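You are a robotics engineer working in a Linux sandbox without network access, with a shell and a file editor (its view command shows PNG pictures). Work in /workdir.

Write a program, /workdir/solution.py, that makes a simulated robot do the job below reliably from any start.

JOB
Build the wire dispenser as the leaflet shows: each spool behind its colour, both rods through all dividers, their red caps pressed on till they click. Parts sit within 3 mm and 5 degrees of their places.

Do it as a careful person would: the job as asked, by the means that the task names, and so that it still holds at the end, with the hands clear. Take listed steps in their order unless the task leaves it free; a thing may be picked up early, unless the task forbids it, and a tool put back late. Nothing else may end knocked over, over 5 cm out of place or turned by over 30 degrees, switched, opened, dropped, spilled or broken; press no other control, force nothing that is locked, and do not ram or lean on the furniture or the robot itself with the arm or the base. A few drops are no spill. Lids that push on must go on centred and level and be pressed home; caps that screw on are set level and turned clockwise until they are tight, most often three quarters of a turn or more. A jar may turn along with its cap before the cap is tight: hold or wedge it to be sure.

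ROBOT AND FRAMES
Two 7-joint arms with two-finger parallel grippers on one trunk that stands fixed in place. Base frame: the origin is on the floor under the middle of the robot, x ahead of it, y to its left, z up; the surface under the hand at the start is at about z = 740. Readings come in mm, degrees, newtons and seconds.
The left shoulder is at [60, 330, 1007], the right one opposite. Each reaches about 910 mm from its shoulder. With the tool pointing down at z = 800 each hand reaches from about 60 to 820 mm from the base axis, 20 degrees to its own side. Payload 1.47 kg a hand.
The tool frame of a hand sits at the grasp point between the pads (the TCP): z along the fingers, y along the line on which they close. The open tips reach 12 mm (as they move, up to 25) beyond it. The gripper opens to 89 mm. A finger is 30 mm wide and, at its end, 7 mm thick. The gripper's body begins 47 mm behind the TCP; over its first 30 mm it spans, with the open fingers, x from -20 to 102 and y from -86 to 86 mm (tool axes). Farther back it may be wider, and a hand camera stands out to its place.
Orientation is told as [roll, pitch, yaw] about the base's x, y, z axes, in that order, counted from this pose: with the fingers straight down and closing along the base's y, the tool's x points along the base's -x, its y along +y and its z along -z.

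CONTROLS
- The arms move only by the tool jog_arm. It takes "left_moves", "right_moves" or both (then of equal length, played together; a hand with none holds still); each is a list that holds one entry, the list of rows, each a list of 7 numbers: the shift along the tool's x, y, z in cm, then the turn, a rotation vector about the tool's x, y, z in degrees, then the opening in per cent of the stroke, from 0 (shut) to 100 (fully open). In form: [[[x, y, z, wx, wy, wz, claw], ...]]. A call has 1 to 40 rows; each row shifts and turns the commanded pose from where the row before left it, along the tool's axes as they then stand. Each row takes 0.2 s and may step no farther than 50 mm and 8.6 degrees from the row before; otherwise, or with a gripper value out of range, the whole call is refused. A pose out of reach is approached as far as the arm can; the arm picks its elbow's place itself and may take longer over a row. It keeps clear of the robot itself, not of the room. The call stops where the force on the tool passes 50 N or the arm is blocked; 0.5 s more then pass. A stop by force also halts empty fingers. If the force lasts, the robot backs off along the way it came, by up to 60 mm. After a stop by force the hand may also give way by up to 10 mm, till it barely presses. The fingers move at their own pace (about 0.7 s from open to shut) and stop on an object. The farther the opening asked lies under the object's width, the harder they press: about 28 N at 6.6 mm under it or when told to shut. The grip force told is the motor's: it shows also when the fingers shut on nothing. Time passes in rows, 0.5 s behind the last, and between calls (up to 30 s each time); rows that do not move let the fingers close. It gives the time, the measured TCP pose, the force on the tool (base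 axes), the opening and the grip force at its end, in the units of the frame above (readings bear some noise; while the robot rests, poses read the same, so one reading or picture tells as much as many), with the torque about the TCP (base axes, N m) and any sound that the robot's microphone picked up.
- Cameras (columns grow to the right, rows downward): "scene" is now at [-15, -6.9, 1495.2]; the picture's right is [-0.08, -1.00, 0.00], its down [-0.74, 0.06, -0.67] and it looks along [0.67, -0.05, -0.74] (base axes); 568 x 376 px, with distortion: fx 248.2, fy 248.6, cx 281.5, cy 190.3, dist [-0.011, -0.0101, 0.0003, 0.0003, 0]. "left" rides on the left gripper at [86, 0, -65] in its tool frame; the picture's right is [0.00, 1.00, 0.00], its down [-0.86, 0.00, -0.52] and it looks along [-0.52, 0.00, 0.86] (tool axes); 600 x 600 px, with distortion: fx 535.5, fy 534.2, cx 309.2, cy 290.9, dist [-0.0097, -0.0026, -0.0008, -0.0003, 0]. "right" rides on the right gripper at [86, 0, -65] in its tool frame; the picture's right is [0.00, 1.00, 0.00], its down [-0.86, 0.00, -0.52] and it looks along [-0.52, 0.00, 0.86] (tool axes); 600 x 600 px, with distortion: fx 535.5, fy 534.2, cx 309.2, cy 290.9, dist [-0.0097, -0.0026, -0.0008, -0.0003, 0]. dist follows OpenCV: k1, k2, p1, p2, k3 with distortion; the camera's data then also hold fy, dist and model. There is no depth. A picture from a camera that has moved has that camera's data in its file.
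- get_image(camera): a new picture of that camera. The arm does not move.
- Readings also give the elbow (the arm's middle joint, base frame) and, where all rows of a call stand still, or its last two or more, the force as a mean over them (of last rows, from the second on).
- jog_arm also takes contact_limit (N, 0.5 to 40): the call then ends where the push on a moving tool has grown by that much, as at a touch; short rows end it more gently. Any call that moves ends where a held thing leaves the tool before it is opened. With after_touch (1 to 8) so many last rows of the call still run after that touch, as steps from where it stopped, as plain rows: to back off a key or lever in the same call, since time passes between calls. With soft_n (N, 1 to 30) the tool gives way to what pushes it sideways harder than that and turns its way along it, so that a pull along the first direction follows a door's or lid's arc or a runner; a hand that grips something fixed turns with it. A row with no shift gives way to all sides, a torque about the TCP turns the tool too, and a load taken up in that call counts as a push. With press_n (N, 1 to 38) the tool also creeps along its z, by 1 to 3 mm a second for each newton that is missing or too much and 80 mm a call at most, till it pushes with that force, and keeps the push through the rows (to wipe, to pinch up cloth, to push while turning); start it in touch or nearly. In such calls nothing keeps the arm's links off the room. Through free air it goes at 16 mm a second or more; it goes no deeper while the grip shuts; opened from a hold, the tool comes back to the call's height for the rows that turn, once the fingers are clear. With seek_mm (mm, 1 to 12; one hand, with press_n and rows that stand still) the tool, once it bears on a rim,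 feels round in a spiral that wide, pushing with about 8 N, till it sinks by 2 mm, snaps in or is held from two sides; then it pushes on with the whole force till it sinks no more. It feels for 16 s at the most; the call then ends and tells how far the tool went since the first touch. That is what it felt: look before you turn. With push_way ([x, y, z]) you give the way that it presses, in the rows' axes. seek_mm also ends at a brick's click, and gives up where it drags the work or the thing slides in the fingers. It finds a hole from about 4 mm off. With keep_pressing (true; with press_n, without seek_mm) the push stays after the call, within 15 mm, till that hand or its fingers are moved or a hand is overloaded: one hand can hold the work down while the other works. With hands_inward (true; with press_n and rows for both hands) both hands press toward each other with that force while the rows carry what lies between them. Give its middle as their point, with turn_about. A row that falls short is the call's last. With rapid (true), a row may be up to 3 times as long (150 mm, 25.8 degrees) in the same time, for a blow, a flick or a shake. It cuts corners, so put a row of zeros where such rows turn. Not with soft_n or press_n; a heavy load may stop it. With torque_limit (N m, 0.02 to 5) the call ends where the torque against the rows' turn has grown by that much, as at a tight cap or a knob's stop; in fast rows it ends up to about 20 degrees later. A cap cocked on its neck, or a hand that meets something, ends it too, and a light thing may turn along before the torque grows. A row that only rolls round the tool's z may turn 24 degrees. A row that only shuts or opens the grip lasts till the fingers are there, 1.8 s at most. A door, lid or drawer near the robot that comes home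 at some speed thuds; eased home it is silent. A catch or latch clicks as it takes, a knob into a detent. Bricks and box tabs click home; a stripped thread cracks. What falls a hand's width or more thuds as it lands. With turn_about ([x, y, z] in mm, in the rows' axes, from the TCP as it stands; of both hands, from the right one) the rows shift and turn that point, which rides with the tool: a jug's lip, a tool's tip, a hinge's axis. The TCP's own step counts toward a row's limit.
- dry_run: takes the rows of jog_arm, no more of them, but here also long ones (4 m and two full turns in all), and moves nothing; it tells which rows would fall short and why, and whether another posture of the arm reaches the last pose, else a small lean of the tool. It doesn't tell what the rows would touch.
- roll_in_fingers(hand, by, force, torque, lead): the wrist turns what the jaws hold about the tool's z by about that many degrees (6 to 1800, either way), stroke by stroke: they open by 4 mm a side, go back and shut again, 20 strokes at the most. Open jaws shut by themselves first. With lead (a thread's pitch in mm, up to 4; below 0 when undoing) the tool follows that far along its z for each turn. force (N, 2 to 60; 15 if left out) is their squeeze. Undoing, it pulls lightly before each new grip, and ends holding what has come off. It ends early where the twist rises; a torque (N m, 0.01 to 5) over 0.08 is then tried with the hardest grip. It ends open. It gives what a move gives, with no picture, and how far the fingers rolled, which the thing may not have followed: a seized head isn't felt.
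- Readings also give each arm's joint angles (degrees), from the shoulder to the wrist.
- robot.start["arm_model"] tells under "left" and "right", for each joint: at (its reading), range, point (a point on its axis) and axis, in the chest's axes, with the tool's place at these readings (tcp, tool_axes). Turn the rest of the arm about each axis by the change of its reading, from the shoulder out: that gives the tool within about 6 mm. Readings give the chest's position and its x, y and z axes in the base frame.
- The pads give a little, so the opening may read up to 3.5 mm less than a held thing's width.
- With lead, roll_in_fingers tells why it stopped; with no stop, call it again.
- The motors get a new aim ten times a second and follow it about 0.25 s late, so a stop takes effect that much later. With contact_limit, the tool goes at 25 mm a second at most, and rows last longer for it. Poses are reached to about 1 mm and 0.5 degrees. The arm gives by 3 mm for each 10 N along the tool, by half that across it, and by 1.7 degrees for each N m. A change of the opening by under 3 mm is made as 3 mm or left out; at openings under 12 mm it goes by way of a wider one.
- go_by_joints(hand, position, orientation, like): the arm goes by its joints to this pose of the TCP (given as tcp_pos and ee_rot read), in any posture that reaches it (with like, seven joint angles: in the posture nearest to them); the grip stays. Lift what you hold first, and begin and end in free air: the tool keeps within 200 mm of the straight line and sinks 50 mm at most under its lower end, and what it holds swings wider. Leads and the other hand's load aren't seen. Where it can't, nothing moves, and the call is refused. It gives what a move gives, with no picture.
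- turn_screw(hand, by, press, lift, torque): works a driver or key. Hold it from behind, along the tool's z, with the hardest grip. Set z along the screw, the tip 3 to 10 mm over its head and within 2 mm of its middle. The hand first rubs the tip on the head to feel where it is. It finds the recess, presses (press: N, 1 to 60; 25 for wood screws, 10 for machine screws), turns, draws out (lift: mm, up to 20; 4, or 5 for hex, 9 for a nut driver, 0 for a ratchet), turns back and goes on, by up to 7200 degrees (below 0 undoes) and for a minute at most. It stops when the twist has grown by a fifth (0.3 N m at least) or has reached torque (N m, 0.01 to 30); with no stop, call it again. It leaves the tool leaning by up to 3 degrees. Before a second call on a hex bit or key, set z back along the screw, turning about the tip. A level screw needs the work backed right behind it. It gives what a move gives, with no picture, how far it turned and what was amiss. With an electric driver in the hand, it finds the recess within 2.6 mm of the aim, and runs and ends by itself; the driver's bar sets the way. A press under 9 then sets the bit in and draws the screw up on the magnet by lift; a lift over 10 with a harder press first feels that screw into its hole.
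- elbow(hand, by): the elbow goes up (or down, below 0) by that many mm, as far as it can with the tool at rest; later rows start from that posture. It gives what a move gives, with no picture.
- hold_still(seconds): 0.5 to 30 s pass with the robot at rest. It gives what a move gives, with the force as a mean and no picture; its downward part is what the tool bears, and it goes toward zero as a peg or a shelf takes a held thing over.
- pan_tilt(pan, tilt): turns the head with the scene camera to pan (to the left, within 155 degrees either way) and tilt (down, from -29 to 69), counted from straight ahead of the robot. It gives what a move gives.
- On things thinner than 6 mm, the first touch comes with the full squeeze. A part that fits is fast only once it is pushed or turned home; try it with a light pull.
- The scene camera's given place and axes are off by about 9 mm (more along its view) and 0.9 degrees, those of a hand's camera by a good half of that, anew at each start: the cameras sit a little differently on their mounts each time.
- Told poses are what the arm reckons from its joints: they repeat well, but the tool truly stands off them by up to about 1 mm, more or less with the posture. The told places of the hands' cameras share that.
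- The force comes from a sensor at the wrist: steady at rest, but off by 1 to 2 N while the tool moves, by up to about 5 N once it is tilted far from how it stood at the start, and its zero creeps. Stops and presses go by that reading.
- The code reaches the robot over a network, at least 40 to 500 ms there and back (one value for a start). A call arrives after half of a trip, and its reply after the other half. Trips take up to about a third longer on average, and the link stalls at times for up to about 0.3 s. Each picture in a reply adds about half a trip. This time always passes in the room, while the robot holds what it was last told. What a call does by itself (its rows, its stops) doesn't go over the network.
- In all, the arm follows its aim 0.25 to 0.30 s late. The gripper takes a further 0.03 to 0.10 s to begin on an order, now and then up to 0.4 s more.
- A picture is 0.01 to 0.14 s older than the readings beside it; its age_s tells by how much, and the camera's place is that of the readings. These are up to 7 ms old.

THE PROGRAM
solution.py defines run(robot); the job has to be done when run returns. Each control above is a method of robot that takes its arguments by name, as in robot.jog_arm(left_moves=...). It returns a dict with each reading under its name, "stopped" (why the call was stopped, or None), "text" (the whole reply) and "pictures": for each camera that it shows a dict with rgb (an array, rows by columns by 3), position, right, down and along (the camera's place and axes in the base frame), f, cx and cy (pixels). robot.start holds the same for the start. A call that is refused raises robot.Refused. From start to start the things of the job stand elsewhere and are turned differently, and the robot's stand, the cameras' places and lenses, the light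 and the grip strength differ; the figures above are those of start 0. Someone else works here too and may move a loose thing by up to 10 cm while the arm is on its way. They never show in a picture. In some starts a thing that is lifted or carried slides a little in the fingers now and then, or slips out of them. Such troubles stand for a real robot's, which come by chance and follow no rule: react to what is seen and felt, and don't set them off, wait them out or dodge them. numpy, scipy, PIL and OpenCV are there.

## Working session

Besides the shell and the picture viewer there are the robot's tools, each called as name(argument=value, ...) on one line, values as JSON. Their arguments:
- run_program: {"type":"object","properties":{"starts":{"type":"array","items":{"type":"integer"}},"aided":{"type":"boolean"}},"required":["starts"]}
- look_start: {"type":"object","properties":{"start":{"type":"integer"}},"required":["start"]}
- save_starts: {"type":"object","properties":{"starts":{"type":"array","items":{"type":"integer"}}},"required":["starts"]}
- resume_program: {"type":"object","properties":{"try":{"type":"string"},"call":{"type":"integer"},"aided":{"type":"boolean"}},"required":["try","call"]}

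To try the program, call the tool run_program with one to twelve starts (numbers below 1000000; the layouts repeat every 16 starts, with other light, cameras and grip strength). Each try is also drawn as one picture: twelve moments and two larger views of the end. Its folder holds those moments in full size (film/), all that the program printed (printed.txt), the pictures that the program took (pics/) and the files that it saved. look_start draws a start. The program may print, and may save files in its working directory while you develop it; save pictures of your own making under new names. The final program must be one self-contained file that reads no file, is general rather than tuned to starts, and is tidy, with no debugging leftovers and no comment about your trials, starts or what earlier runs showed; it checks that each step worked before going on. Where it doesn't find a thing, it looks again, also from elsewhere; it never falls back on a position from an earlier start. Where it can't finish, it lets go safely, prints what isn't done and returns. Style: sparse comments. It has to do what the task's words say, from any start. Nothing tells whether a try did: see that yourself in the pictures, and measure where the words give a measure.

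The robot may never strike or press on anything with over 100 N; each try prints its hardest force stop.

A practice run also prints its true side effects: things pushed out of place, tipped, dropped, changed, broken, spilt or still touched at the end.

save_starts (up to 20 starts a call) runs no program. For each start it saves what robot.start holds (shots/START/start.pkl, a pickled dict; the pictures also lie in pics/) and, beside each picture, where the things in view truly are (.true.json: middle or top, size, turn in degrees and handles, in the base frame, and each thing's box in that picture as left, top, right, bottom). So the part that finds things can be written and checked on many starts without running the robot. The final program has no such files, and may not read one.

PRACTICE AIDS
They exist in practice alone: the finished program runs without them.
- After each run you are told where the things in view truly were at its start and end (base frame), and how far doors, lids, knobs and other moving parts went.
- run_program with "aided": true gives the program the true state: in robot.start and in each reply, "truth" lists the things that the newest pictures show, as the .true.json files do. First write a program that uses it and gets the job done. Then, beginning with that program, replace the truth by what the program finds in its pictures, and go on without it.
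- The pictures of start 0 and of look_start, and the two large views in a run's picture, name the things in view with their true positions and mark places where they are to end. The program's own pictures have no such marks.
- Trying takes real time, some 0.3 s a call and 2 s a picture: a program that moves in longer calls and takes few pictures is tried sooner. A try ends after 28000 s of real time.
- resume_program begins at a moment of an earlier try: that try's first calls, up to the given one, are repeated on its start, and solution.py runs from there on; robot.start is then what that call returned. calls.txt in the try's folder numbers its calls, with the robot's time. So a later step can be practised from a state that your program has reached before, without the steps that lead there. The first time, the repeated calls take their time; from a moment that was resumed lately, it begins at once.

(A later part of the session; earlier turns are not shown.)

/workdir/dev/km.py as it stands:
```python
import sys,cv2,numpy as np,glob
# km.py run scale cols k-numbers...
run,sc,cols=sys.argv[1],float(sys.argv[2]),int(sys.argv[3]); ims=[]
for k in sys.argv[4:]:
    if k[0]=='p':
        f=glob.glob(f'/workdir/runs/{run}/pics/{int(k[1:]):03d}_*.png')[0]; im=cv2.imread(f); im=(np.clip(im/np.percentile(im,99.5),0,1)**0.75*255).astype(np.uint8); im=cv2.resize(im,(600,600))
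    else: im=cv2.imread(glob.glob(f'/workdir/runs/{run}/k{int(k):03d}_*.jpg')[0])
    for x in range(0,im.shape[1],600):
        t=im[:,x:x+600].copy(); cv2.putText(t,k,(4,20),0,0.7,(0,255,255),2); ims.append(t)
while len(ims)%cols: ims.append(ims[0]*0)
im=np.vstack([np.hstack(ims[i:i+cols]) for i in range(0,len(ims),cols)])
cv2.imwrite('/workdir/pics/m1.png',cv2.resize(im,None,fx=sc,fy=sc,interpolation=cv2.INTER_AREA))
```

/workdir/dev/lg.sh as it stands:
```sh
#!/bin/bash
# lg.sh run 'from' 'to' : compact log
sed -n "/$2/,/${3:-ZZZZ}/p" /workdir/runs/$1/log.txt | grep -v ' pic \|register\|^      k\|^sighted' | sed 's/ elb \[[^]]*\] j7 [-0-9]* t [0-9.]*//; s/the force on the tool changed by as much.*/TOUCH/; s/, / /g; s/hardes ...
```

```bash
cd /workdir && W=220 dev/lg.sh 016_start18 '== divider 4' | head -150
```

```text
== divider 4 call 154
  #155 l [677.5 248.7 946.0] [0.2 22.7 -179.9] F [-0.2 0.1 0.1] op 88.5 0.1 
  near [697.99 248.2  745.65  -0.09   0.04   0.06] 0.82
  #157 l [693.5 247.8 879.3] [0.3 10.0 -179.9] F [-0.5 -0.3 0.0] op 19.5 0.1 
  hover [698.26 248.54 746.52   0.01  -0.14   0.1 ] [0.8  0.82]
  #159 l [694.1 248.9 874.5] [0.3 10.1 -179.9] F [-0.3 0.5 0.3] op 19.5 0.0 
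  #160 l [694.2 248.4 836.4] [0.3 10.0 -179.9] F [-0.3 -0.2 0.1] op 19.5 0.1 
  #161 l [694.2 248.4 836.6] [-0.2 10.1 -180.0] F [-0.1 0.2 0.5] op 8.1 27.9 
  #162 l [694.2 248.5 854.3] [-0.2 10.1 -180.0] F [-0.6 0.3 -0.2] op 8.1 28.2 
  #163 l [693.8 248.5 945.0] [-0.2 10.0 -180.0] F [-0.6 0.0 -0.3] op 8.1 27.6 
  #164 l [609.2 -12.8 944.7] [-0.3 10.1 -179.9] F [-0.1 0.4 -0.4] op 8.1 28.0 
  #165 l [584.5 -88.2 944.5] [-0.2 10.1 -180.0] F [-0.7 0.2 -0.4] op 8.1 27.9 
  #166 r [529.7 -301.7 980.3] [-0.2 -5.3 131.5] F [-0.1 -0.3 0.3] op 88.8 0.1 
  #167 r [588.3 -225.9 946.2] [0.0 -22.9 90.1] F [0.1 0.2 0.2] op 88.8 0.0 
  #169 l [583.9 -86.9 875.1] [-0.2 10.1 -180.0] F [-0.4 0.2 -0.2] op 8.1 27.9 
   held [-0.41 -0.55  0.06  0.19 -0.21  0.07] at [ -0.35 -17.28  23.51   0.19  -0.2    0.33] [(0.83) (0.65)]
  #172 l [585.1 -86.6 856.8] [-0.2 10.1 179.5] F [-0.5 0.2 -0.5] op 8.1 28.0 
   held [ 0.24  0.17  0.05  0.14  0.07 -0.1 ] at [  0.88 -16.72   5.26   0.33  -0.14  -0.24] [(0.9) (0.62)]
  #175 l [584.1 -86.8 854.2] [-0.2 10.1 179.5] F [-0.4 -0.1 -0.4] op 8.1 27.9 
   entry [-0.12  0.58 16.66]
  #176 l [584.2 -87.4 845.6] [0.0 10.0 179.7] F [-0.4 -0.2 -0.7] op 8.1 27.8 
  #177 l [584.2 -87.6 838.8] [0.0 10.0 179.7] F [0.0 0.3 0.0] op 8.1 27.8 stopped in row 9 (left hand): TOUCH
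   ended [-0.17 -0.52  1.25]
  #178 l [584.2 -87.6 838.9] [0.0 10.0 179.7] F [-0.2 0.2 -0.1] op 19.2 0.0 
  #179 l [576.1 -87.6 882.4] [0.0 10.0 179.7] F [-0.5 0.2 -0.2] op 19.2 0.1 
  #180 r [518.8 -313.4 985.1] [0.2 -2.2 138.6] F [0.4 0.6 0.3] op 88.8 0.1 
  #181 r [460.1 -389.6 1020.3] [0.2 15.0 -179.7] F [0.2 0.2 0.2] op 88.8 0.0 
  #182 l [595.5 -94.0 933.3] [-2.9 9.3 179.4] F [-0.7 -0.1 -0.1] op 88.8 0.1 
  #184 l [548.6 -31.1 913.5] [31.7 26.9 -164.2] F [-0.5 0.3 -0.5] op 88.8 0.0 
   seated [-0.04 -0.19 -0.08 -0.04 -0.28 -0.11] 0.83
== divider 5 call 185
  #186 l [648.4 213.8 939.8] [6.7 24.1 -176.9] F [-0.2 -0.1 -0.4] op 88.8 0.1 
  #187 l [676.5 284.6 947.1] [0.1 23.0 179.9] F [-0.3 0.1 -0.2] op 88.8 0.1 
  near [697.9  285.6  745.06  -0.03   0.04  -0.01] 0.79
  #189 l [693.5 285.3 880.3] [-0.2 10.2 -180.0] F [-0.5 0.1 -0.5] op 18.9 0.1 
  hover [697.93 285.19 746.12  -0.15   0.09   0.04] [0.75 0.83]
  #191 l [693.5 285.1 873.9] [-0.2 10.2 -180.0] F [-0.5 0.2 -0.2] op 18.9 0.1 
  #192 l [693.5 285.0 837.2] [-0.1 10.2 -180.0] F [-0.6 -0.1 -0.3] op 18.9 0.0 
  #193 l [693.6 285.0 837.3] [-0.1 10.2 -180.0] F [-0.6 -0.2 -0.3] op 8.1 27.6 
  #194 l [693.6 285.3 854.6] [-0.1 10.2 -180.0] F [-0.4 0.1 -0.4] op 8.1 27.6 
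  #195 l [693.2 285.0 945.7] [-0.1 10.2 -180.0] F [-0.4 0.1 -0.7] op 8.1 27.6 
  #196 l [624.3 25.8 947.1] [-0.1 10.2 -180.0] F [-0.4 -0.3 -0.6] op 8.1 28.2 
  #197 l [584.2 -122.8 946.6] [-0.1 10.2 -180.0] F [-0.4 0.1 -0.7] op 8.1 27.6 
  #198 r [529.3 -320.7 980.3] [0.1 -5.1 131.6] F [0.2 0.3 0.7] op 88.8 0.0 
  #199 r [588.3 -262.4 945.8] [0.1 -22.9 89.9] F [-0.1 0.1 0.4] op 88.8 0.2 
  #201 l [583.9 -123.0 877.3] [-0.2 10.2 -180.0] F [-0.5 -0.2 -0.5] op 8.1 27.6 
   held [-0.14 -0.08  0.74  0.26  0.07  0.02] at [ -0.03 -52.83  25.3    0.36   0.07   0.32] [(0.89) (0.73)]
  #204 l [583.8 -122.7 858.8] [0.4 10.1 -179.9] F [-0.4 -0.2 -0.7] op 8.1 27.3 
   held [ 0.09  0.66  0.3   0.19  0.01 -0.09] at [ -0.01 -53.     7.09  -0.04   0.18   0.37] [(0.89) (0.66)]
  #207 l [584.2 -122.6 854.7] [0.4 10.1 179.6] F [-0.5 -0.3 -0.6] op 8.1 27.8 
   entry [ 0.39 -0.43 16.99]
  #208 l [584.3 -122.9 851.1] [0.2 10.4 179.7] F [-2.8 1.7 5.4] op 8.1 28.4 
  #209 l [584.0 -123.3 849.9] [0.1 10.3 179.6] F [-0.5 0.1 -0.6] op 8.1 27.8 stopped in row 5 (left hand): TOUCH
   ended [ 0.51 -0.67 12.21]
  #210 l [584.0 -122.1 858.2] [0.2 10.4 179.6] F [-0.8 0.0 -0.7] op 8.1 27.6 
   held [-0.42  0.19 -0.08  0.44  0.09  0.17] at [  0.48 -51.68   6.43   0.59  -0.04   0.02] [(0.88) (0.65)]
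  #213 l [584.0 -122.0 854.7] [0.7 10.3 179.7] F [-0.4 0.0 -0.5] op 8.1 27.9 
   entry [ 0.32  0.15 16.93]
  #214 l [584.1 -122.4 850.9] [0.6 10.4 179.7] F [-2.6 0.9 4.2] op 8.1 28.0 
  #215 l [584.0 -122.4 850.3] [0.7 10.3 179.8] F [-0.5 0.6 -0.3] op 8.1 28.1 stopped in row 5 (left hand): TOUCH
   ended [ 0.33 -0.25 12.53]
  #216 l [584.1 -122.4 857.5] [0.7 10.3 179.7] F [-0.4 -0.2 -0.4] op 8.1 27.8 
   held [ 0.03  0.   -0.1   0.06 -0.08  0.03] at [  0.29 -52.83   5.63   0.16  -0.02   0.08] [(0.89) (0.68)]
  #219 l [585.1 -121.7 854.8] [0.7 10.3 179.7] F [-0.6 -0.1 -0.5] op 8.1 28.1 
   entry [ 1.29  0.37 16.93]
  #220 l [584.2 -122.6 850.8] [0.5 10.3 179.8] F [-4.6 2.2 5.9] op 8.1 28.1 
  #221 l [584.2 -122.1 839.0] [0.7 10.2 179.8] F [-1.0 0.7 2.7] op 8.1 27.8 
  SHORT [ 0.91  0.34 -3.01  0.19 -0.08 -0.15]
   ended [ 0.23 -0.02  1.12]
  #222 l [584.3 -122.0 836.6] [1.2 10.1 179.9] F [-0.4 0.1 -0.1] op 19.2 0.0 
  #223 l [576.4 -121.2 880.6] [1.2 10.1 179.9] F [-0.4 0.0 -0.1] op 19.2 0.0 
  #224 r [519.2 -330.2 985.8] [0.1 -2.4 138.4] F [0.3 0.5 0.3] op 88.8 0.1 
  #225 r [460.0 -390.6 1019.7] [0.4 15.0 -179.7] F [0.3 0.4 0.0] op 88.8 0.0 
  #226 l [589.2 -122.0 931.7] [0.4 12.1 179.7] F [-0.6 -0.2 -0.2] op 88.8 0.2 
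  #228 l [548.8 -66.5 912.0] [32.0 27.0 -164.4] F [-0.4 0.0 -0.4] op 88.8 0.0 
   seated [ 0.75 -0.49  0.04 -0.24 -0.36  0.12] 0.87
== divider 6 call 229
  #230 l [630.4 180.5 932.9] [11.7 24.9 -174.8] F [-0.2 -0.5 0.3] op 88.8 0.0 
  elbow left 6 -> -28 4 [ 16.  10.  -2. 122.   9.  22.  10.]
  #231 l [630.4 180.9 935.0] [11.7 24.9 -174.6] F [-0.8 -0.7 -0.1] op 88.8 0.0 
  #232 l [630.3 180.8 934.8] [11.3 25.0 -174.8] F [-0.3 0.1 -0.1] op 88.8 0.0 
  #233 l [676.5 321.9 946.0] [0.3 23.0 -179.7] F [-0.6 -0.4 -0.1] op 88.8 0.1 
  near [698.83 322.27 747.26  -0.19  -0.07   0.05] 0.8
  #235 l [693.8 322.4 881.1] [0.4 9.9 -179.7] F [-0.6 -0.1 -0.4] op 18.3 0.1 
  hover [699.06 321.91 747.44  -0.45  -0.26  -0.05] [0.8  0.74]
  #237 l [694.9 321.6 874.6] [-0.1 9.9 179.7] F [-0.2 -0.1 0.1] op 18.3 0.1 
  #238 l [695.0 322.1 837.2] [-0.1 10.0 179.7] F [-0.4 -0.1 -0.3] op 18.3 0.1 
  #239 l [695.0 322.1 837.3] [-0.1 10.0 179.7] F [-0.4 -0.2 -0.1] op 8.1 27.9 
  #240 l [695.0 321.8 855.3] [-0.1 10.0 179.7] F [-0.4 0.0 -0.4] op 8.1 27.9 
  #241 l [695.3 321.9 943.8] [-0.1 9.8 179.8] F [-0.6 -0.2 -0.3] op 8.1 27.8 
  #242 l [635.6 64.5 944.0] [-0.1 9.9 179.7] F [-0.6 -0.3 -0.5] op 8.1 28.1 
  #243 l [585.6 -157.7 944.6] [0.0 10.0 179.7] F [-0.4 -0.3 -0.5] op 8.1 27.8 
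  elbow right 1 -> -24 4 [  8. -27. -15. 137.  -7.  54.  -4.]
  #244 r [460.0 -389.7 1019.6] [0.4 15.0 -179.7] F [0.0 0.4 0.6] op 88.8 0.0 
  #245 r [460.0 -389.9 1019.8] [0.3 15.0 -179.7] F [0.6 0.1 0.3] op 88.8 0.1 
  #246 r [528.7 -340.4 979.9] [0.0 -5.8 131.2] F [0.4 0.6 0.8] op 88.8 0.0 
  #247 r [587.7 -296.9 946.9] [0.0 -23.0 89.4] F [0.3 0.9 0.8] op 88.8 0.1 
  #249 l [585.1 -156.9 875.7] [-0.1 9.9 179.7] F [-0.5 -0.1 -0.1] op 8.1 28.0 
   held [-1.09  0.57 -0.5   0.32 -0.16 -0.31] at [  0.   -86.77  23.77   0.32  -0.06  -0.25] [(0.85) (0.65)]
  #252 l [585.9 -157.2 858.3] [0.4 9.9 -179.7] F [-0.6 -0.3 -0.8] op 8.1 27.0 
   held [-0.01  0.2  -0.52  0.07  0.02 -0.35] at [  0.64 -87.51   5.85  -0.1   -0.03  -0.11] [(0.89) (0.65)]
  #255 l [586.2 -157.4 855.6] [0.4 9.8 -179.7] F [-0.7 -0.1 -0.6] op 8.1 27.8 
   entry [ 0.78 -0.21 17.15]
  #256 l [586.0 -157.6 851.7] [0.4 9.9 -179.8] F [-2.3 1.2 5.1] op 8.1 28.0 
  #257 l [585.9 -157.7 851.3] [0.3 9.8 -179.7] F [-1.0 0.0 -0.6] op 8.1 28.3 stopped in row 5 (left hand): TOUCH
   ended [ 0.48 -0.35 12.85]
  #258 l [585.7 -157.5 858.5] [0.4 9.9 -179.7] F [-0.6 -0.2 -0.4] op 8.1 27.4 
   held [-0.29  0.38  0.21  0.31  0.28  0.26] at [  0.17 -87.47   6.26   0.21   0.24   0.21] [(0.86) (0.6)]
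  #261 l [584.9 -157.4 854.9] [0.4 9.9 -179.7] F [-0.6 -0.2 -0.6] op 8.1 27.7 
   entry [-0.63  0.13 16.66]
  #262 l [584.9 -157.5 847.0] [0.4 9.8 -179.7] F [-0.5 -0.2 -0.5] op 8.1 28.0 
  #263 l [585.4 -157.5 839.3] [0.4 10.2 179.9] F [-1.6 0.9 4.0] op 8.1 28.2 
   ended [0.35 0.01 1.07]
  #264 l [585.4 -157.4 839.2] [0.4 10.1 179.9] F [-0.4 -0.4 0.0] op 19.2 0.1 
  #265 l [577.5 -157.1 880.9] [0.4 10.1 179.9] F [-0.5 -0.4 -0.2] op 19.2 0.0 
  #266 r [518.4 -346.8 985.9] [-0.1 -2.7 138.2] F [0.3 0.6 0.9] op 88.8 0.0 
  #267 r [459.3 -389.5 1019.3] [0.2 15.1 179.8] F [0.2 0.1 0.5] op 88.8 0.1 
  #268 l [583.4 -149.6 933.7] [3.2 14.8 -179.1] F [-0.3 0.0 -0.1] op 88.8 0.0 
  #270 l [549.8 -100.9 913.7] [31.9 26.9 -164.7] F [-0.5 -0.1 0.0] op 88.8 0.1 
   seated [ 0.32 -0.48  0.23 -0.32 -0.23  0.08] 0.87
== the red spool call 271
  #272 l [485.9 152.4 986.9] [9.4 18.9 -176.2] F [-0.4 0.0 -0.3] op 88.8 0.1 
  elbow left 10 -> -21 3 [ -0. -17.  22. 137.  11.  38.  17.]
  #273 l [486.9 151.0 987.9] [9.3 18.7 -176.2] F [-0.7 -0.2 -0.4] op 88.8 0.0 
  #274 l [459.9 260.6 1019.7] [0.1 15.3 180.0] F [-0.8 0.0 -0.2] op 88.8 0.1 
  #275 r [607.9 -360.6 1059.9] [0.2 30.9 179.8] F [0.3 0.9 0.2] op 88.8 0.1 
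  #277 r [678.4 -410.5 917.7] [-0.2 23.0 179.8] F [0.3 0.7 0.8] op 88.8 0.0 
  near [ 699.05 -409.43  771.05   -0.03   -0.      0.01] 0.97
  #279 r [696.5 -410.3 856.4] [-0.2 5.8 179.8] F [0.3 0.1 0.8] op 35.7 0.0 
  hover [ 699.   -409.34  770.93    0.12    0.      0.04] [0.97 0.93]
  #281 r [696.3 -409.8 849.3] [-0.2 5.8 179.8] F [0.3 0.4 0.6] op 35.7 0.1 
  #282 r [697.8 -409.9 811.3] [-0.2 5.8 179.8] F [0.0 0.7 0.6] op 35.7 0.0 
  #283 r [696.8 -409.9 811.0] [-0.2 6.1 179.9] F [-0.9 0.6 0.6] op 24.9 27.5 
  #284 r [697.7 -409.7 829.5] [-0.2 6.2 179.8] F [0.3 0.4 -0.1] op 24.9 27.8 
  #285 r [696.5 -409.8 918.8] [-0.2 6.0 179.8] F [0.4 0.2 -0.4] op 24.9 28.1 
  #286 r [626.8 -150.5 919.6] [-0.1 6.1 179.7] F [0.1 0.2 -0.6] op 24.9 27.9 
  #287 r [587.1 -1.3 919.0] [-0.1 6.1 179.8] F [0.2 0.5 -0.1] op 24.9 27.3 
  #288 l [529.2 194.5 998.7] [-0.3 -5.1 -131.4] F [-0.8 0.0 -0.6] op 88.8 0.2 
  #289 l [589.1 139.4 981.6] [0.2 -22.6 -89.9] F [-0.6 -0.2 -0.3] op 88.8 0.1 
  #291 r [586.1 -1.3 910.8] [-0.1 6.1 179.8] F [0.0 0.3 -0.1] op 24.9 27.6 
   held [ 0.3  -0.94 -0.07 -0.05 -0.   -0.07] at [  0.99  68.35 109.09  -0.15   0.    -0.17] [(0.81) (0.84)]
  #294 r [585.7 -0.6 898.4] [-0.1 6.1 179.8] F [0.4 0.4 -0.1] op 24.9 28.2 
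   held [-0.32  0.55 -0.11 -0.03  0.   -0.01] at [ 0.45 69.28 96.58 -0.18  0.   -0.15] [(0.82) (0.87)]
  #297 r [585.7 -0.5 894.5] [-0.1 6.1 179.8] F [0.0 0.7 0.1] op 24.9 27.9 
   entry [ 0.45 -0.62 62.68]
  #298 r [585.8 -0.0 879.9] [-0.1 6.1 179.8] F [0.1 0.4 -0.1] op 24.9 28.0 
  #299 r [585.2 0.1 856.5] [-0.1 6.2 179.9] F [1.1 0.1 1.7] op 24.9 27.6 
   ended [ 0.02 -0.02 24.69]
  #300 r [585.0 0.3 855.8] [-0.1 6.1 179.9] F [-0.1 0.5 1.0] op 36.0 0.2 
  #301 r [580.3 -0.6 900.9] [-0.1 6.2 179.9] F [0.0 0.4 0.9] op 36.0 0.1 
```

```bash
cd /workdir && W=200 dev/lg.sh 016_start18 '== the red spool' '== the rear rod' | grep 'seated\|==\|ended'; sed -n '/== the rear rod/,$p' runs/016_start18/log.txt | grep -v ' pic ' | sed 's/ elb \[[^]]*\] j7 [-0-9]* t [0-9.]*//; s/the force on the tool changed by as much.*/TOUCH/; s/, / /g' | cut -c1-170 | head -130
```

```text
== the red spool call 271
   ended [ 0.02 -0.02 24.69]
   seated [ 0.73 -0.03 -0.78 -0.47 -0.   -0.94] 0.98
== the yellow spool call 307
   ended [ 0.2   0.59 24.03]
   seated [ 0.93  1.04 -0.44 -0.07 -0.    0.72] 0.92
== the green spool call 338
   ended [ 0.15  0.56 60.69]
   ended [ 0.47  0.79 60.82]
   ended [ 0.35  1.24 60.82]
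   ended [ 0.44 -0.1  23.79]
   seated [ 0.48  0.13 -0.37 -0.39 -0.   -1.7 ] 0.94
== the blue spool call 385
   ended [-0.07 -0.2  24.49]
   seated [ 0.82 -1.05 -0.66 -0.5   0.    0.26] 0.97
== the black spool call 416
   ended [ 0.4  -0.32 23.99]
   seated [ 0.6  -0.31 -0.81 -0.13  0.   -1.22] 0.88
== the rear rod call 447
== the rear rod call 447
  #448 r [478.9 -360.2 1059.5] [0.0 31.1 -179.8] F [0.7 0.5 0.8] op 88.8 0.0 
sighted [([540.3 -445.4 757.7 0.1] (0.85)) ([496.7 -445.6 757.0 -0.0] (0.8))]
  #450 r [481.8 -357.1 961.6] [-14.7 25.4 125.4] F [0.7 0.3 0.4] op 88.8 0.0 
  #451 r [483.4 -354.5 872.1] [-26.8 20.8 80.0] F [0.7 0.7 0.6] op 88.8 0.0 
  near [ 541.52 -445.05  756.84    1.     -0.      0.41] 0.63
  #453 r [541.5 -376.0 821.1] [0.0 -1.1 90.3] F [0.6 0.4 0.6] op 16.8 0.1 
  hover [ 539.66 -444.07  760.52   -0.01    0.     -0.01] [0.57 0.77]
      k051
  #455 r [539.3 -374.0 816.4] [0.2 -0.1 90.3] F [1.0 0.1 0.3] op 16.8 0.1 
  #456 r [539.9 -373.8 777.9] [0.1 -0.1 90.3] F [0.0 0.5 0.5] op 16.8 0.1 
  #457 r [539.9 -373.8 777.9] [0.1 -0.1 89.8] F [0.5 0.3 0.7] op 5.7 26.6 
  #458 r [540.5 -373.9 795.8] [0.1 -0.1 89.8] F [0.5 0.4 0.1] op 5.7 27.0 
  #459 r [539.6 -375.1 879.6] [0.2 -0.1 89.7] F [0.6 0.7 0.2] op 5.7 26.9 
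  #460 r [611.4 -319.0 879.8] [-0.1 0.0 89.9] F [0.5 0.2 0.4] op 5.7 26.8 
  #461 l [583.0 16.6 983.0] [8.3 -7.2 -139.3] F [-0.6 -0.3 0.2] op 88.8 0.1 
  #462 l [636.6 -87.6 966.0] [12.2 -16.6 -123.1] F [-0.4 -0.3 0.2] op 88.8 0.0 
   register [ 0.43 -0.44 -0.22 -0.1   0.02 -0.13] 0.88
  #464 r [611.6 -320.0 835.3] [0.0 0.0 89.9] F [0.5 0.0 -0.1] op 5.7 26.1 
  #465 r [611.3 -305.9 835.1] [0.0 0.0 89.9] F [0.9 0.3 -0.1] op 5.7 27.2 
  #467 l [572.6 -109.3 971.9] [2.7 -14.4 -70.2] F [-0.3 -0.1 0.5] op 88.8 0.0 
  elbow left 9 -> -22 4 [ 50.  31. -16.  79.  16.  58. 141.]
  #468 l [573.0 -109.6 971.7] [2.6 -14.5 -70.2] F [-0.7 -0.1 0.1] op 88.8 0.1 
  #469 l [573.1 -109.2 972.4] [2.5 -14.5 -70.2] F [-0.3 -0.2 0.4] op 88.8 0.1 
  #470 l [554.2 -115.9 973.4] [0.0 -14.1 -55.1] F [-0.5 -0.2 0.4] op 88.8 0.0 
   register [ 0.2  -0.04  0.03 -0.07  0.01  0.04] 0.88
   register [ 0.51  0.51  0.91  0.02 -0.   -0.15] 0.87
   held [-0.06 -2.28 -1.3   0.46  0.01 -0.34] at [  22.92 -308.5    54.88    0.36   -0.09   -0.1 ] [(0.88) (0.73)]
      k052
  #472 l [588.3 56.4 980.5] [0.1 -14.1 -90.0] F [-0.3 -0.4 0.4] op 88.8 0.1 
  #473 r [611.1 -289.7 835.9] [0.0 0.0 89.9] F [0.9 -0.2 0.0] op 5.7 27.1 
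   entry [  -0.23 -199.9    -0.82]
  #474 r [611.8 -279.8 836.4] [0.0 0.3 89.9] F [0.5 0.4 0.3] op 5.7 26.6 stopped in row 10 (right hand): TOUCH
   ended [   0.45 -190.1     0.06]
  #475 r [611.4 -303.3 835.7] [0.0 0.5 89.8] F [0.8 0.5 0.0] op 5.7 26.6 
  #476 l [554.5 -115.4 973.6] [-0.1 -14.1 -55.1] F [-0.5 -0.3 0.1] op 88.8 0.1 
  #478 l [620.1 -95.2 968.1] [9.7 -16.0 -108.4] F [-0.5 -0.4 0.5] op 88.8 0.1 
  #479 l [638.7 -88.5 966.3] [12.4 -16.2 -123.2] F [-0.8 -0.1 0.1] op 88.8 0.0 
   register [-0.19  0.26  1.29  0.   -0.03 -0.03] 0.74
   register [-0.2  -0.68  0.49 -0.2   0.13  0.32] 0.77
   held [ 0.6   6.8   0.41 -0.03 -0.    0.23] at [  22.58 -298.73   56.49   -0.07   -0.09   -0.26] [(0.7) (0.81)]
      k053
  #481 l [587.6 56.1 981.0] [0.3 -14.0 -89.8] F [-0.7 -0.3 0.2] op 88.8 0.1 
  #482 r [612.2 -296.7 835.2] [0.0 0.4 89.9] F [0.3 0.4 0.0] op 5.7 26.2 
   entry [   0.41 -199.93   -0.61]
  #483 r [611.8 -282.4 835.7] [0.0 0.3 89.9] F [0.7 0.3 0.4] op 5.7 26.7 
  #484 r [612.2 -279.6 836.1] [0.0 0.3 90.0] F [-0.2 0.6 0.7] op 5.7 27.1 stopped in row 3 (right hand): TOUCH
   ended [   0.56 -182.8     0.17]
  #485 r [612.2 -310.8 836.3] [0.0 0.5 89.8] F [0.5 0.7 0.2] op 5.7 27.0 
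  #486 l [637.8 -89.1 966.3] [12.2 -16.6 -123.1] F [-0.8 -0.4 0.5] op 88.8 0.2 
  #488 l [573.1 -109.9 971.3] [3.0 -14.6 -69.8] F [-0.9 -0.1 0.4] op 88.8 0.0 
  #489 l [554.1 -115.4 973.3] [0.0 -14.3 -54.6] F [-0.5 -0.2 -0.1] op 88.8 0.1 
   register [-0.16  0.39  0.31 -0.12  0.07  0.02] 0.76
   register [ 0.32  0.18  1.46  0.02 -0.05 -0.33] 0.74
   held [-1.55  7.49 -0.27  0.18  0.   -0.4 ] at [  22.89 -298.99   56.5     0.11   -0.09   -0.35] [(0.77) (0.64)]
      k054
  #491 l [588.5 56.2 980.6] [-0.1 -14.0 -90.2] F [-0.9 -0.1 0.1] op 88.8 0.0 
  #492 r [613.7 -304.2 835.2] [0.0 0.4 89.9] F [0.7 0.6 -0.4] op 5.7 26.7 
   entry [   1.78 -200.39   -0.9 ]
  #493 r [613.4 -288.8 834.9] [0.0 0.4 90.3] F [0.7 0.4 0.0] op 5.7 27.5 
  #494 r [613.0 -278.8 835.9] [0.0 0.4 90.4] F [0.1 0.7 0.1] op 5.7 26.5 stopped in row 6 (right hand): TOUCH
   ended [   1.51 -175.     -0.2 ]
  #495 r [611.8 -317.4 835.8] [0.0 0.4 90.3] F [0.4 0.4 0.0] op 5.7 26.9 
  #496 l [554.8 -116.0 974.2] [-0.1 -13.9 -55.1] F [-0.8 -0.3 0.4] op 88.8 0.0 
  #498 l [620.1 -94.7 967.7] [9.3 -16.0 -108.3] F [-0.5 0.0 0.0] op 88.8 0.1 
  #499 l [639.0 -88.4 966.2] [12.2 -16.5 -123.5] F [-0.5 -0.3 0.0] op 88.8 0.2 
   register [ 0.2   0.1   1.16  0.04 -0.04 -0.01] 0.73
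   register [-0.32 -0.46  0.47 -0.09  0.02  0.36] 0.75
   held [ 1.3   7.67 -1.37  0.77 -0.    0.09] at [  22.77 -298.71   54.65    0.89   -0.09   -0.12] [(0.62) (0.7)]
      k055
  #501 l [587.9 56.5 981.2] [0.0 -14.1 -89.8] F [-0.4 -0.3 0.0] op 88.8 0.1 
  #502 r [611.1 -312.3 836.3] [0.1 1.1 90.3] F [0.4 0.6 -0.2] op 5.7 26.7 
   entry [  -0.84 -200.84   -0.52]
  #503 r [610.9 -296.4 836.2] [0.1 1.1 90.3] F [0.8 0.5 -0.3] op 5.7 26.0 
  #504 r [610.0 -280.3 837.1] [0.1 1.0 90.2] F [0.8 0.3 0.0] op 5.7 26.6 stopped in row 9 (right hand): TOUCH
   ended [  -1.93 -168.8     0.19]
  #505 r [611.9 -324.0 836.4] [0.1 1.4 90.4] F [0.6 0.6 -0.2] op 5.7 27.3 
  #506 l [637.6 -89.0 966.2] [12.3 -16.6 -123.1] F [-0.6 -0.2 0.2] op 88.8 0.0 
  #508 l [573.0 -109.6 972.5] [2.7 -14.7 -69.8] F [-0.3 -0.3 0.2] op 88.8 0.0 
  #509 l [554.7 -116.0 974.3] [-0.2 -14.1 -54.8] F [-0.7 -0.3 0.0] op 88.8 0.0 
   register [-0.47 -0.08 -0.26 -0.15  0.16 -0.21] 0.74
   register [ 0.45  0.38  1.36  0.02  0.05 -0.2 ] 0.66
   held [-0.85  6.1   1.03 -0.78 -0.    0.11] at [  24.2  -298.97   57.46   -0.89    0.      0.5 ] [(0.64) (0.55)]
      k056
  #511 l [588.7 56.6 980.8] [0.0 -14.1 -90.2] F [-0.4 -0.7 0.1] op 88.8 0.0 
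  #512 r [610.4 -317.5 838.1] [0.0 0.7 89.9] F [0.4 0.9 0.0] op 5.7 27.2 
   entry [  -0.59 -199.96    2.01]
  #513 r [611.1 -303.0 837.8] [0.0 0.7 89.9] F [0.5 0.8 -0.3] op 5.7 27.2 
  #514 r [611.3 -219.3 836.8] [0.0 0.7 89.9] F [0.4 0.4 0.2] op 5.7 27.0 
   ended [  -0.06 -101.75    0.71]
  #515 r [611.3 -219.4 836.8] [0.0 0.7 89.9] F [0.3 0.4 0.6] op 16.8 0.2 
  #516 r [611.5 -219.5 867.3] [0.0 0.7 89.9] F [0.7 0.5 0.5] op 16.8 0.0 
  #517 r [611.4 -219.5 870.5] [0.1 0.7 89.9] F [0.2 0.4 0.0] op 16.8 0.0 
  #518 r [610.4 -302.7 857.7] [-0.1 -0.3 89.8] F [0.4 0.4 0.3] op 0.0 22.1 
  #519 r [610.0 -302.8 835.6] [-0.1 -0.3 89.8] F [0.5 0.4 0.8] op 0.0 23.0 
  #520 r [610.4 -225.5 836.0] [-0.1 -0.3 89.9] F [0.3 0.6 1.2] op 0.0 22.6 stopped in row 29 (right hand): TOUCH
  #521 r [611.1 -233.0 880.6] [-0.1 -0.3 89.8] F [0.6 0.2 0.3] op 0.0 22.8 
  #522 l [518.4 165.0 1001.6] [-0.1 1.7 -138.8] F [-0.4 -0.8 -0.3] op 88.8 0.1 
  elbow left 32 -> -17 4 [ -4.   2.  25. 109.  -2.  68.  63.]
  #523 l [519.9 166.0 1001.7] [-0.2 1.6 -138.6] F [-0.1 -0.2 -0.2] op 88.8 0.0 
  #524 l [520.0 166.2 1001.8] [-0.2 1.7 -138.6] F [-0.3 0.0 0.0] op 88.8 0.1 
  #525 l [459.3 259.9 1019.0] [0.4 15.1 179.9] F [-0.2 -0.2 0.0] op 88.8 0.0 
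  #526 r [601.1 -200.0 914.4] [0.3 11.2 138.6] F [0.5 0.7 -0.1] op 88.8 0.1 
  #527 r [592.7 -172.8 943.4] [0.2 20.8 179.8] F [0.5 0.1 0.5] op 88.8 0.1 
   register [-1.07  2.91 -0.12 -0.07 -0.04  0.25] 0.45
  !! BaseLost('the base is not where it was')
  #529 r [549.5 -70.1 1059.5] [0.0 30.8 179.9] F [0.5 0.4 0.3] op 88.8 0.0 
  #531 r [620.8 -70.1 1060.0] [0.0 30.8 180.0] F [0.5 0.3 0.3] op 88.8 0.1 
  #533 r [390.8 -70.3 1059.7] [0.0 31.0 180.0] F [0.3 0.5 0.6] op 88.8 0.1 
  #535 r [592.0 -241.5 1059.2] [-0.1 30.9 180.0] F [0.2 0.4 0.5] op 88.8 0.1 
  #536 r [620.5 -265.0 1059.2] [0.0 30.9 180.0] F [0.4 0.9 0.1] op 88.8 0.1 
  #538 l [620.1 124.9 1059.4] [0.0 30.8 -179.8] F [-0.3 -0.5 -0.2] op 88.8 0.0 
  elbow right 3 -> 4 1 [ 23.  -5. -15. 119.  -9.  35.  14.]
  #540 r [390.4 -266.0 1058.9] [0.0 31.0 180.0] F [0.7 0.7 0.1] op 88.8 0.1 
  #542 l [390.8 125.3 1059.5] [0.2 31.1 -179.8] F [0.1 -0.2 -0.2] op 88.8 0.1 
  #544 r [592.8 -436.0 1059.0] [0.0 30.9 180.0] F [0.1 0.7 0.5] op 88.8 0.0 
  #545 r [621.0 -459.8 1059.5] [-0.1 30.9 180.0] F [0.2 0.4 0.3] op 88.8 0.2 
  #547 l [591.4 295.2 1059.1] [0.2 31.1 -179.8] F [0.0 -0.3 0.1] op 88.8 0.1 
  #548 l [620.7 319.9 1059.3] [0.2 31.1 -179.8] F [-0.1 -0.2 -0.3] op 88.8 0.1 
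  elbow right 3 -> 1 3 [ -4.  -2. -10. 116.  12.  37. -23.]
  #550 r [391.2 -459.4 1058.7] [0.0 31.0 180.0] F [0.5 0.5 0.4] op 88.8 0.1 
  elbow left 6 -> 7 1 [ -6.  -6.   7. 120.   0.  34.   1.]
  #552 l [390.8 320.5 1060.5] [0.2 31.1 -179.8] F [-0.2 -0.3 0.0] op 88.8 0.1 
  !! Trouble('the base was not found')
  #554 r [533.8 -253.3 977.5] [-0.1 23.9 165.8] F [0.0 0.6 0.5] op 88.8 0.1 
  #555 r [594.0 -165.8 942.9] [-0.2 21.1 159.8] F [0.1 0.4 0.3] op 88.8 0.0 
   register [-0.81  2.47  0.28 -0.1  -0.01  0.24] 0.45
  !! BaseLost('the base is not where it was')
  #557 r [549.2 -69.3 1059.6] [0.1 31.0 -179.9] F [0.3 0.4 0.7] op 88.8 0.1 
  #559 r [621.0 -70.2 1059.1] [0.2 31.0 -180.0] F [0.3 0.3 0.2] op 88.8 0.1 
```

```bash
cd /workdir && python3 dev/km.py 016_start18 0.8 4 52 53 54 56
```

```text
(no output)
```

View /workdir/pics/m1.png

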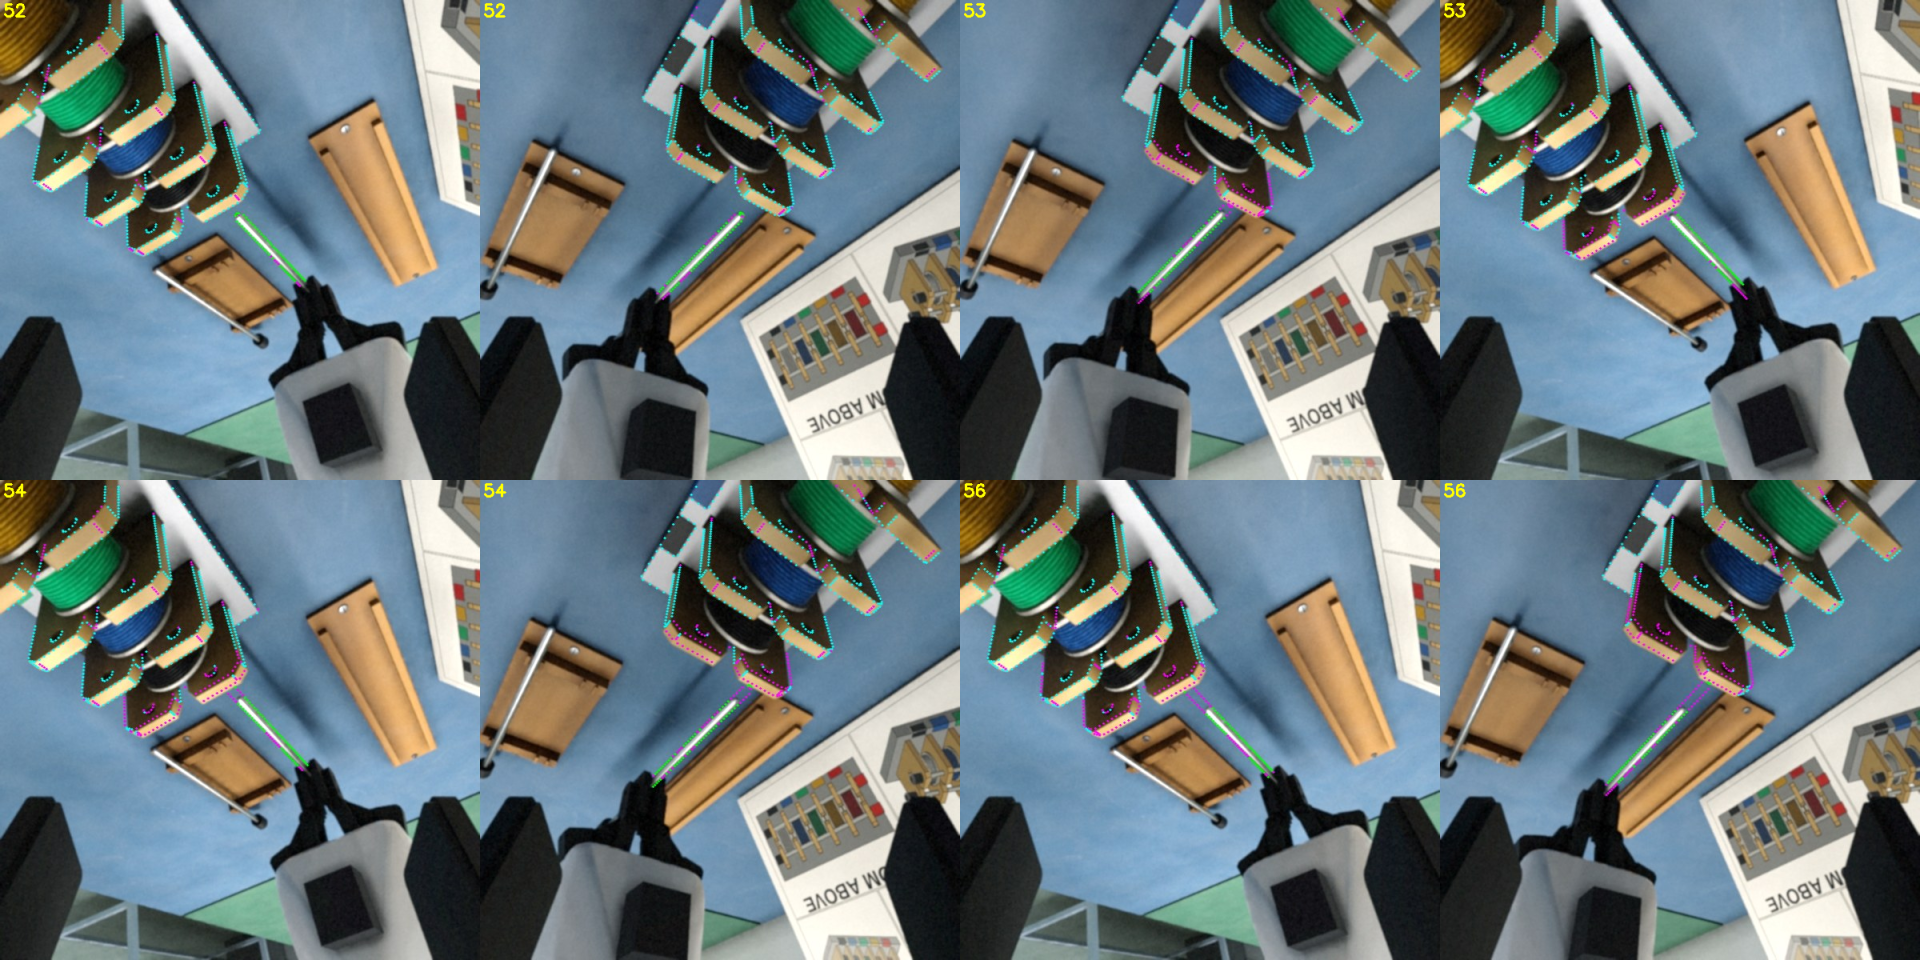

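```bash
cd /workdir && grep -n '#46[0-9] pic\|#47[0-9] pic\|#48[0-9] pic\|#5[012][0-9] pic' runs/016_start18/log.txt; ls runs/016_start18 | grep -v '^k0\|^state' ; cat runs/016_start18/printed.txt | head -30; sed -n 1,200p src/20_shapes.py
```

```text
728:  #463 pic 131 left
732:  #466 pic 132 left
738:  #471 pic 133 left
750:  #477 pic 134 left
753:  #480 pic 135 left
766:  #487 pic 136 left
785:  #500 pic 139 left
798:  #507 pic 140 left
801:  #510 pic 141 left
826:  #528 pic 142 right
calls.txt
film
film.png
log.txt
pics
printed.txt
replies.pkl
solution.py
TROUBLE the rear rod the base is not where it was
TROUBLE the rear rod the base was not found
TROUBLE the rear rod the base is not where it was
TROUBLE the rear rod the base was not found
TROUBLE the rear rod the base is not where it was
Not done: the rear rod, the front rod, the cap of the rear rod, the cap of the front rod (the base is not where it was).

# ---------------------------------------------------------------- edge models of the parts

class Shape:
    """Edge points with their tangents and the normals of the two faces that meet there."""

    def __init__(self, boxes, shiny=False):
        self.boxes, self.shiny = boxes, shiny
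        self.rows, self.tubes = np.zeros((0, 4, 3)), []
        lo, hi = np.min(boxes, (0, 1)), np.max(boxes, (0, 1))
        self.middle, self.radius = (lo + hi) / 2, max(hi - lo) / 2

    def line(self, a, b, n1, n2, gap=4.0):
        a, b = np.array(a, float), np.array(b, float)
        length = np.linalg.norm(b - a)
        count = max(3, int(length / gap))
        end = min(2.0, 0.3 * length) / length
        self.add([(a + (b - a) * t, unit(b - a), n1, n2) for t in np.linspace(end, 1 - end, count)])

    def outline(self, corners, normal, side=1.0, gap=4.0):
        corners = np.array(corners, float)
        for a, b in zip(corners, np.roll(corners, -1, 0)):
            wall = unit(np.cross(b - a, normal)) * side if side else normal
            self.line(a, b, normal, wall, gap)

    def rim(self, centre, radius, facing, side=1.0, count=32):
        face = np.array([0.0, facing, 0.0])
        for a in np.arange(count) * 2 * np.pi / count:
            out = np.array([np.cos(a), 0.0, np.sin(a)])
            self.add([(centre + radius * out, (-out[2], 0, out[0]), face, out * side if side else face)])

    def tube(self, radius, y0, y1, gap=4.0):
        self.tubes += [(radius, y) for y in np.linspace(y0, y1, max(2, int(abs(y1 - y0) / gap)))]

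    def add(self, rows):
        self.rows = np.concatenate([self.rows, np.array(rows, float)])

    def seen_from(self, eye):
        P, T, N1, N2 = self.rows.transpose(1, 0, 2)
        sight = unit(eye - P)
        a, b = (sight * N1).sum(1), (sight * N2).sum(1)
        # A crease beside a face seen at a grazing angle blurs into that face's far edge.
        keep = (np.maximum(a, b) > 0.12) & ~((np.minimum(a, b) > 0.0) & (np.minimum(a, b) < 0.15))
        P, T = P[keep], T[keep]
        if self.tubes:
            radius, y = np.array(self.tubes).T
            spread = np.arccos(np.minimum(radius / np.hypot(eye[0], eye[2]), 1.0))
            for way in (-1, 1):
                a = np.arctan2(eye[2], eye[0]) + way * spread
                P = np.vstack([P, np.c_[radius * np.cos(a), y, radius * np.sin(a)]])
                T = np.vstack([T, np.tile([0.0, 1.0, 0.0], (len(y), 1))])
        return P, T

    def lowest(self, pose):
        return apply(pose, self.rows[:, 0])[:, 2].min()

    def solid(self, pose, grow=1.0):
        return [(pose, np.array(lo) - grow, np.array(hi) + grow) for lo, hi in self.boxes]


class Group:
    """Several parts as one model; those that are not outlined only hide the others."""
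    shiny = False

    def __init__(self, parts, outlined):
        self.parts, self.outlined = parts, outlined

    def seen_from(self, eye):
        points, tangents = [], []
        for i, (shape, pose) in enumerate(self.parts):
            if shape in self.outlined:
                P, T = shape.seen_from(apply(inv(pose), eye))
                P = apply(pose, P)
                keep = ~hidden(eye, P, solids_of(self.parts[:i] + self.parts[i + 1:]))
                points.append(P[keep])
                tangents.append(T[keep] @ pose[:3, :3].T)
        return np.vstack(points), np.vstack(tangents)


def solids_of(parts, within=np.eye(4)):
    return [solid for shape, pose in parts for solid in shape.solid(within @ pose)]


def rectangle(x0, x1, y0, y1):
    return [(x0, y0, 0), (x1, y0, 0), (x1, y1, 0), (x0, y1, 0)]


def base_shape():
    """Origin in the middle of the top; the colour tags lie along the -x edge."""
    s, up = Shape([((-58, -108, -BASE_H), (58, 108, 0))]), (0, 0, 1)
    s.outline(rectangle(-57.85, 57.85, -107.6, 107.6), up, 0, 5.0)
    for y in SLOTS:
        s.outline(rectangle(-42.45, 42.45, y - 4.42, y + 4.42), up, 0, 8.0)
    for y in BAYS:
        s.line((-46, y - 12, 0.2), (-46, y + 12, 0.2), up, up)
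        for side in (-12, 12):
            s.line((-58, y + side, 0.2), (-46, y + side, 0.2), up, up)
    return s


def divider_shape():
    """Origin in the middle of the foot; y runs through the sheet."""
    s = Shape([((-42, -4, 0), (42, 4, DIVIDER_H))])
    half = [(41.9, 0), (41.9, 75.8), (35, 82), (9, 82), (4.5, 74), (4.5, 40)]
    ring = half + [(-x, z) for x, z in half[::-1]]
    for facing in (-1, 1):
        s.outline([(x, 3.95 * facing, z) for x, z in ring], (0, facing, 0), -facing, 3.0)
        for x in (-HOLE_X, HOLE_X):
            s.rim(np.array([x, 4.0 * facing, DIVIDER_H - 11]), 3.8, facing, 0, 12)
    ring = np.array([(x, 0, z) for x, z in ring], float)
    walls = unit(np.cross(np.roll(ring, -1, 0) - ring, (0, -1, 0)))
    for i, corner in enumerate(ring):
        s.line(corner - (0, 4, 0), corner + (0, 4, 0), walls[i - 1], walls[i], 2.0)
    return s


def spool_shape():
    """Origin in the middle; y is the axis."""
    s = Shape([((-25, -12.5, -25), (25, 12.5, 25))])
    for facing in (-1, 1):
        s.rim(np.array([0, 12.5 * facing, 0]), 25.0, facing, count=56)
        s.rim(np.array([0, 12.5 * facing, 0]), 17.5, facing, 0, 24)
        s.tube(25.0, 10.8 * facing, 11.8 * facing)
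        s.tube(4.0, 15.3 * facing, 16.3 * facing)
    s.tube(22.3, -7, 7, 2.5)
    return s


def rod_shape():
    """Origin at the head's shoulder; y runs to the tip."""
    s = Shape([((-3, 0, -3), (3, SHAFT, 3)), ((-8, -HEAD, -8), (8, 0, 8))], shiny=True)
    s.tube(3.0, 3, SHAFT - 4, 3.0)
    s.tube(8.0, -HEAD + 2, -2, 2.0)
    s.rim(np.zeros(3), 8.0, 1, count=24)
    s.rim(np.array([0, -HEAD, 0]), 7.6, -1, count=24)
    s.rim(np.array([0, SHAFT, 0]), 1.4, 1, count=8)
    return s


def head_shape():
    s = Shape([((-8, -HEAD, -8), (8, 0, 8))])
    s.tube(8.0, -HEAD + 2, -2, 1.5)
    s.rim(np.array([0, -HEAD, 0]), 7.6, -1, count=36)
    return s


def cap_shape():
    """Origin in the middle; the bore opens toward -y."""
    s = Shape([((-8, -CAP_L / 2, -8), (8, CAP_L / 2, 8))])
    s.tube(7.95, -7, 6.5, 1.5)
    s.rim(np.array([0, -CAP_L / 2, 0]), 7.9, -1, count=36)
    s.rim(np.array([0, CAP_L / 2 - 0.3, 0]), 7.5, 1, count=36)
    s.rim(np.array([0, -CAP_L / 2, 0]), 3.3, -1, 0, 16)
    return s


BASE, DIVIDER, SPOOL = base_shape(), divider_shape(), spool_shape()
ROD, ROD_HEAD, CAP = rod_shape(), head_shape(), cap_shape()


def hand_solid(pose, opening):
    o, tip = opening / 2, tip_reach(opening)
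    boxes = [((-35, -90, -160), (35, 90, -40))]
    for lo, hi in (((-16, o - 0.5, tip - 20), (16, o + 8.5, tip + 1)), ((-17, o - 0.5, -45), (17, o + 24, tip - 17))):
        boxes += [(lo, hi), ((lo[0], -hi[1], lo[2]), (hi[0], -lo[1], hi[2]))]
    return [(pose, np.array(lo, float), np.array(hi, float)) for lo, hi in boxes]


def hand_points(opening):
    """Points all through a hand, its camera and its wrist, in the tool's frame."""
    o, tip, points = opening / 2, tip_reach(opening), []
    for lo, hi, gap in (((-15, o, tip - 14), (15, o + 7, tip), 7), ((-16, o + 2, -45), (16, o + 22, tip - 18), 9),
                        ((-20, 0, -80), (20, 86, -47), 10), ((20, 0, -100), (102, 36, -47), 10),
                        ((-42, 0, -330), (42, 42, -100), 21)):
        points += itertools.product(*(np.linspace(a, b, int((b - a) / gap) + 2) for a, b in zip(lo, hi)))
    return np.vstack([points, np.multiply(points, (1, -1, 1))])


def within(P, solids, grow):
    out = np.zeros(len(P), bool)
    for pose, lo, hi in solids:
        Q = apply(inv(pose), P)
        out |= ((Q > lo - grow) & (Q < hi + grow)).all(1)
    return out


def hidden(eye, P, solids):
    out = np.zeros(len(P), bool)
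    for pose, lo, hi in solids:
        back = inv(pose)
        start = apply(back, eye)
        way = apply(back, P) - start
        way[np.abs(way) < 1e-9] = 1e-9
        a, b = (lo - start) / way, (hi - start) / way
        enter, leave = np.minimum(a, b).max(1), np.maximum(a, b).min(1)
        out |= (enter < leave) & (enter < 1) & (leave > 0)
    return out
```

```bash
cd /workdir && cat > dev/crop.py <<'E'
import sys,cv2,numpy as np,glob
# crop.py run scale cols  pic:x0:y0:w:h ...
run,sc,cols=sys.argv[1],float(sys.argv[2]),int(sys.argv[3]); ims=[]
for k in sys.argv[4:]:
    n,x,y,w,h=map(int,k.split(':'))
    f=glob.glob(f'/workdir/runs/{run}/pics/{n:03d}_*.png')[0]; im=cv2.imread(f); im=(np.clip(im/np.percentile(im,99.5),0,1)**0.55*255).astype(np.uint8)
    t=cv2.resize(im[y:y+h,x:x+w],None,fx=sc,fy=sc,interpolation=cv2.INTER_CUBIC); cv2.putText(t,str(n),(4,20),0,0.7,(0,255,255),2); ims.append(t)
while len(ims)%cols: ims.append(ims[0]*0)
cv2.imwrite('/workdir/pics/m1.png',np.vstack([np.hstack(ims[i:i+cols]) for i in range(0,len(ims),cols)]))
E
ls runs/016_start18/pics | sed -n '255,275p'; python3 dev/crop.py 016_start18 2.2 3 133:170:60:290:260 134:170:60:290:260 141:170:60:290:260 132:60:100:290:260 135:60:100:290:260 140:60:100:290:260
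```

```text
484_right.json
484_right.png
494_right.json
494_right.png
496_right.json
496_right.png
498_right.json
498_right.png
501_right.json
501_right.png
503_right.json
503_right.png
513_left.json
513_left.png
516_left.json
516_left.png
521_left.json
521_left.png
527_left.json
527_left.png
530_left.jsonTraceback (most recent call last):
  File "/workdir/dev/crop.py", line 6, in <module>
    f=glob.glob(f'/workdir/runs/{run}/pics/{n:03d}_*.png')[0]; im=cv2.imread(f); im=(np.clip(im/np.percentile(im,99.5),0,1)**0.55*255).astype(np.uint8)
      ~~~~~~~~~~~~~~~~~~~~~~~~~~~~~~~~~~~~~~~~~~~~~~~~~~~~^^^
IndexError: list index out of range
```

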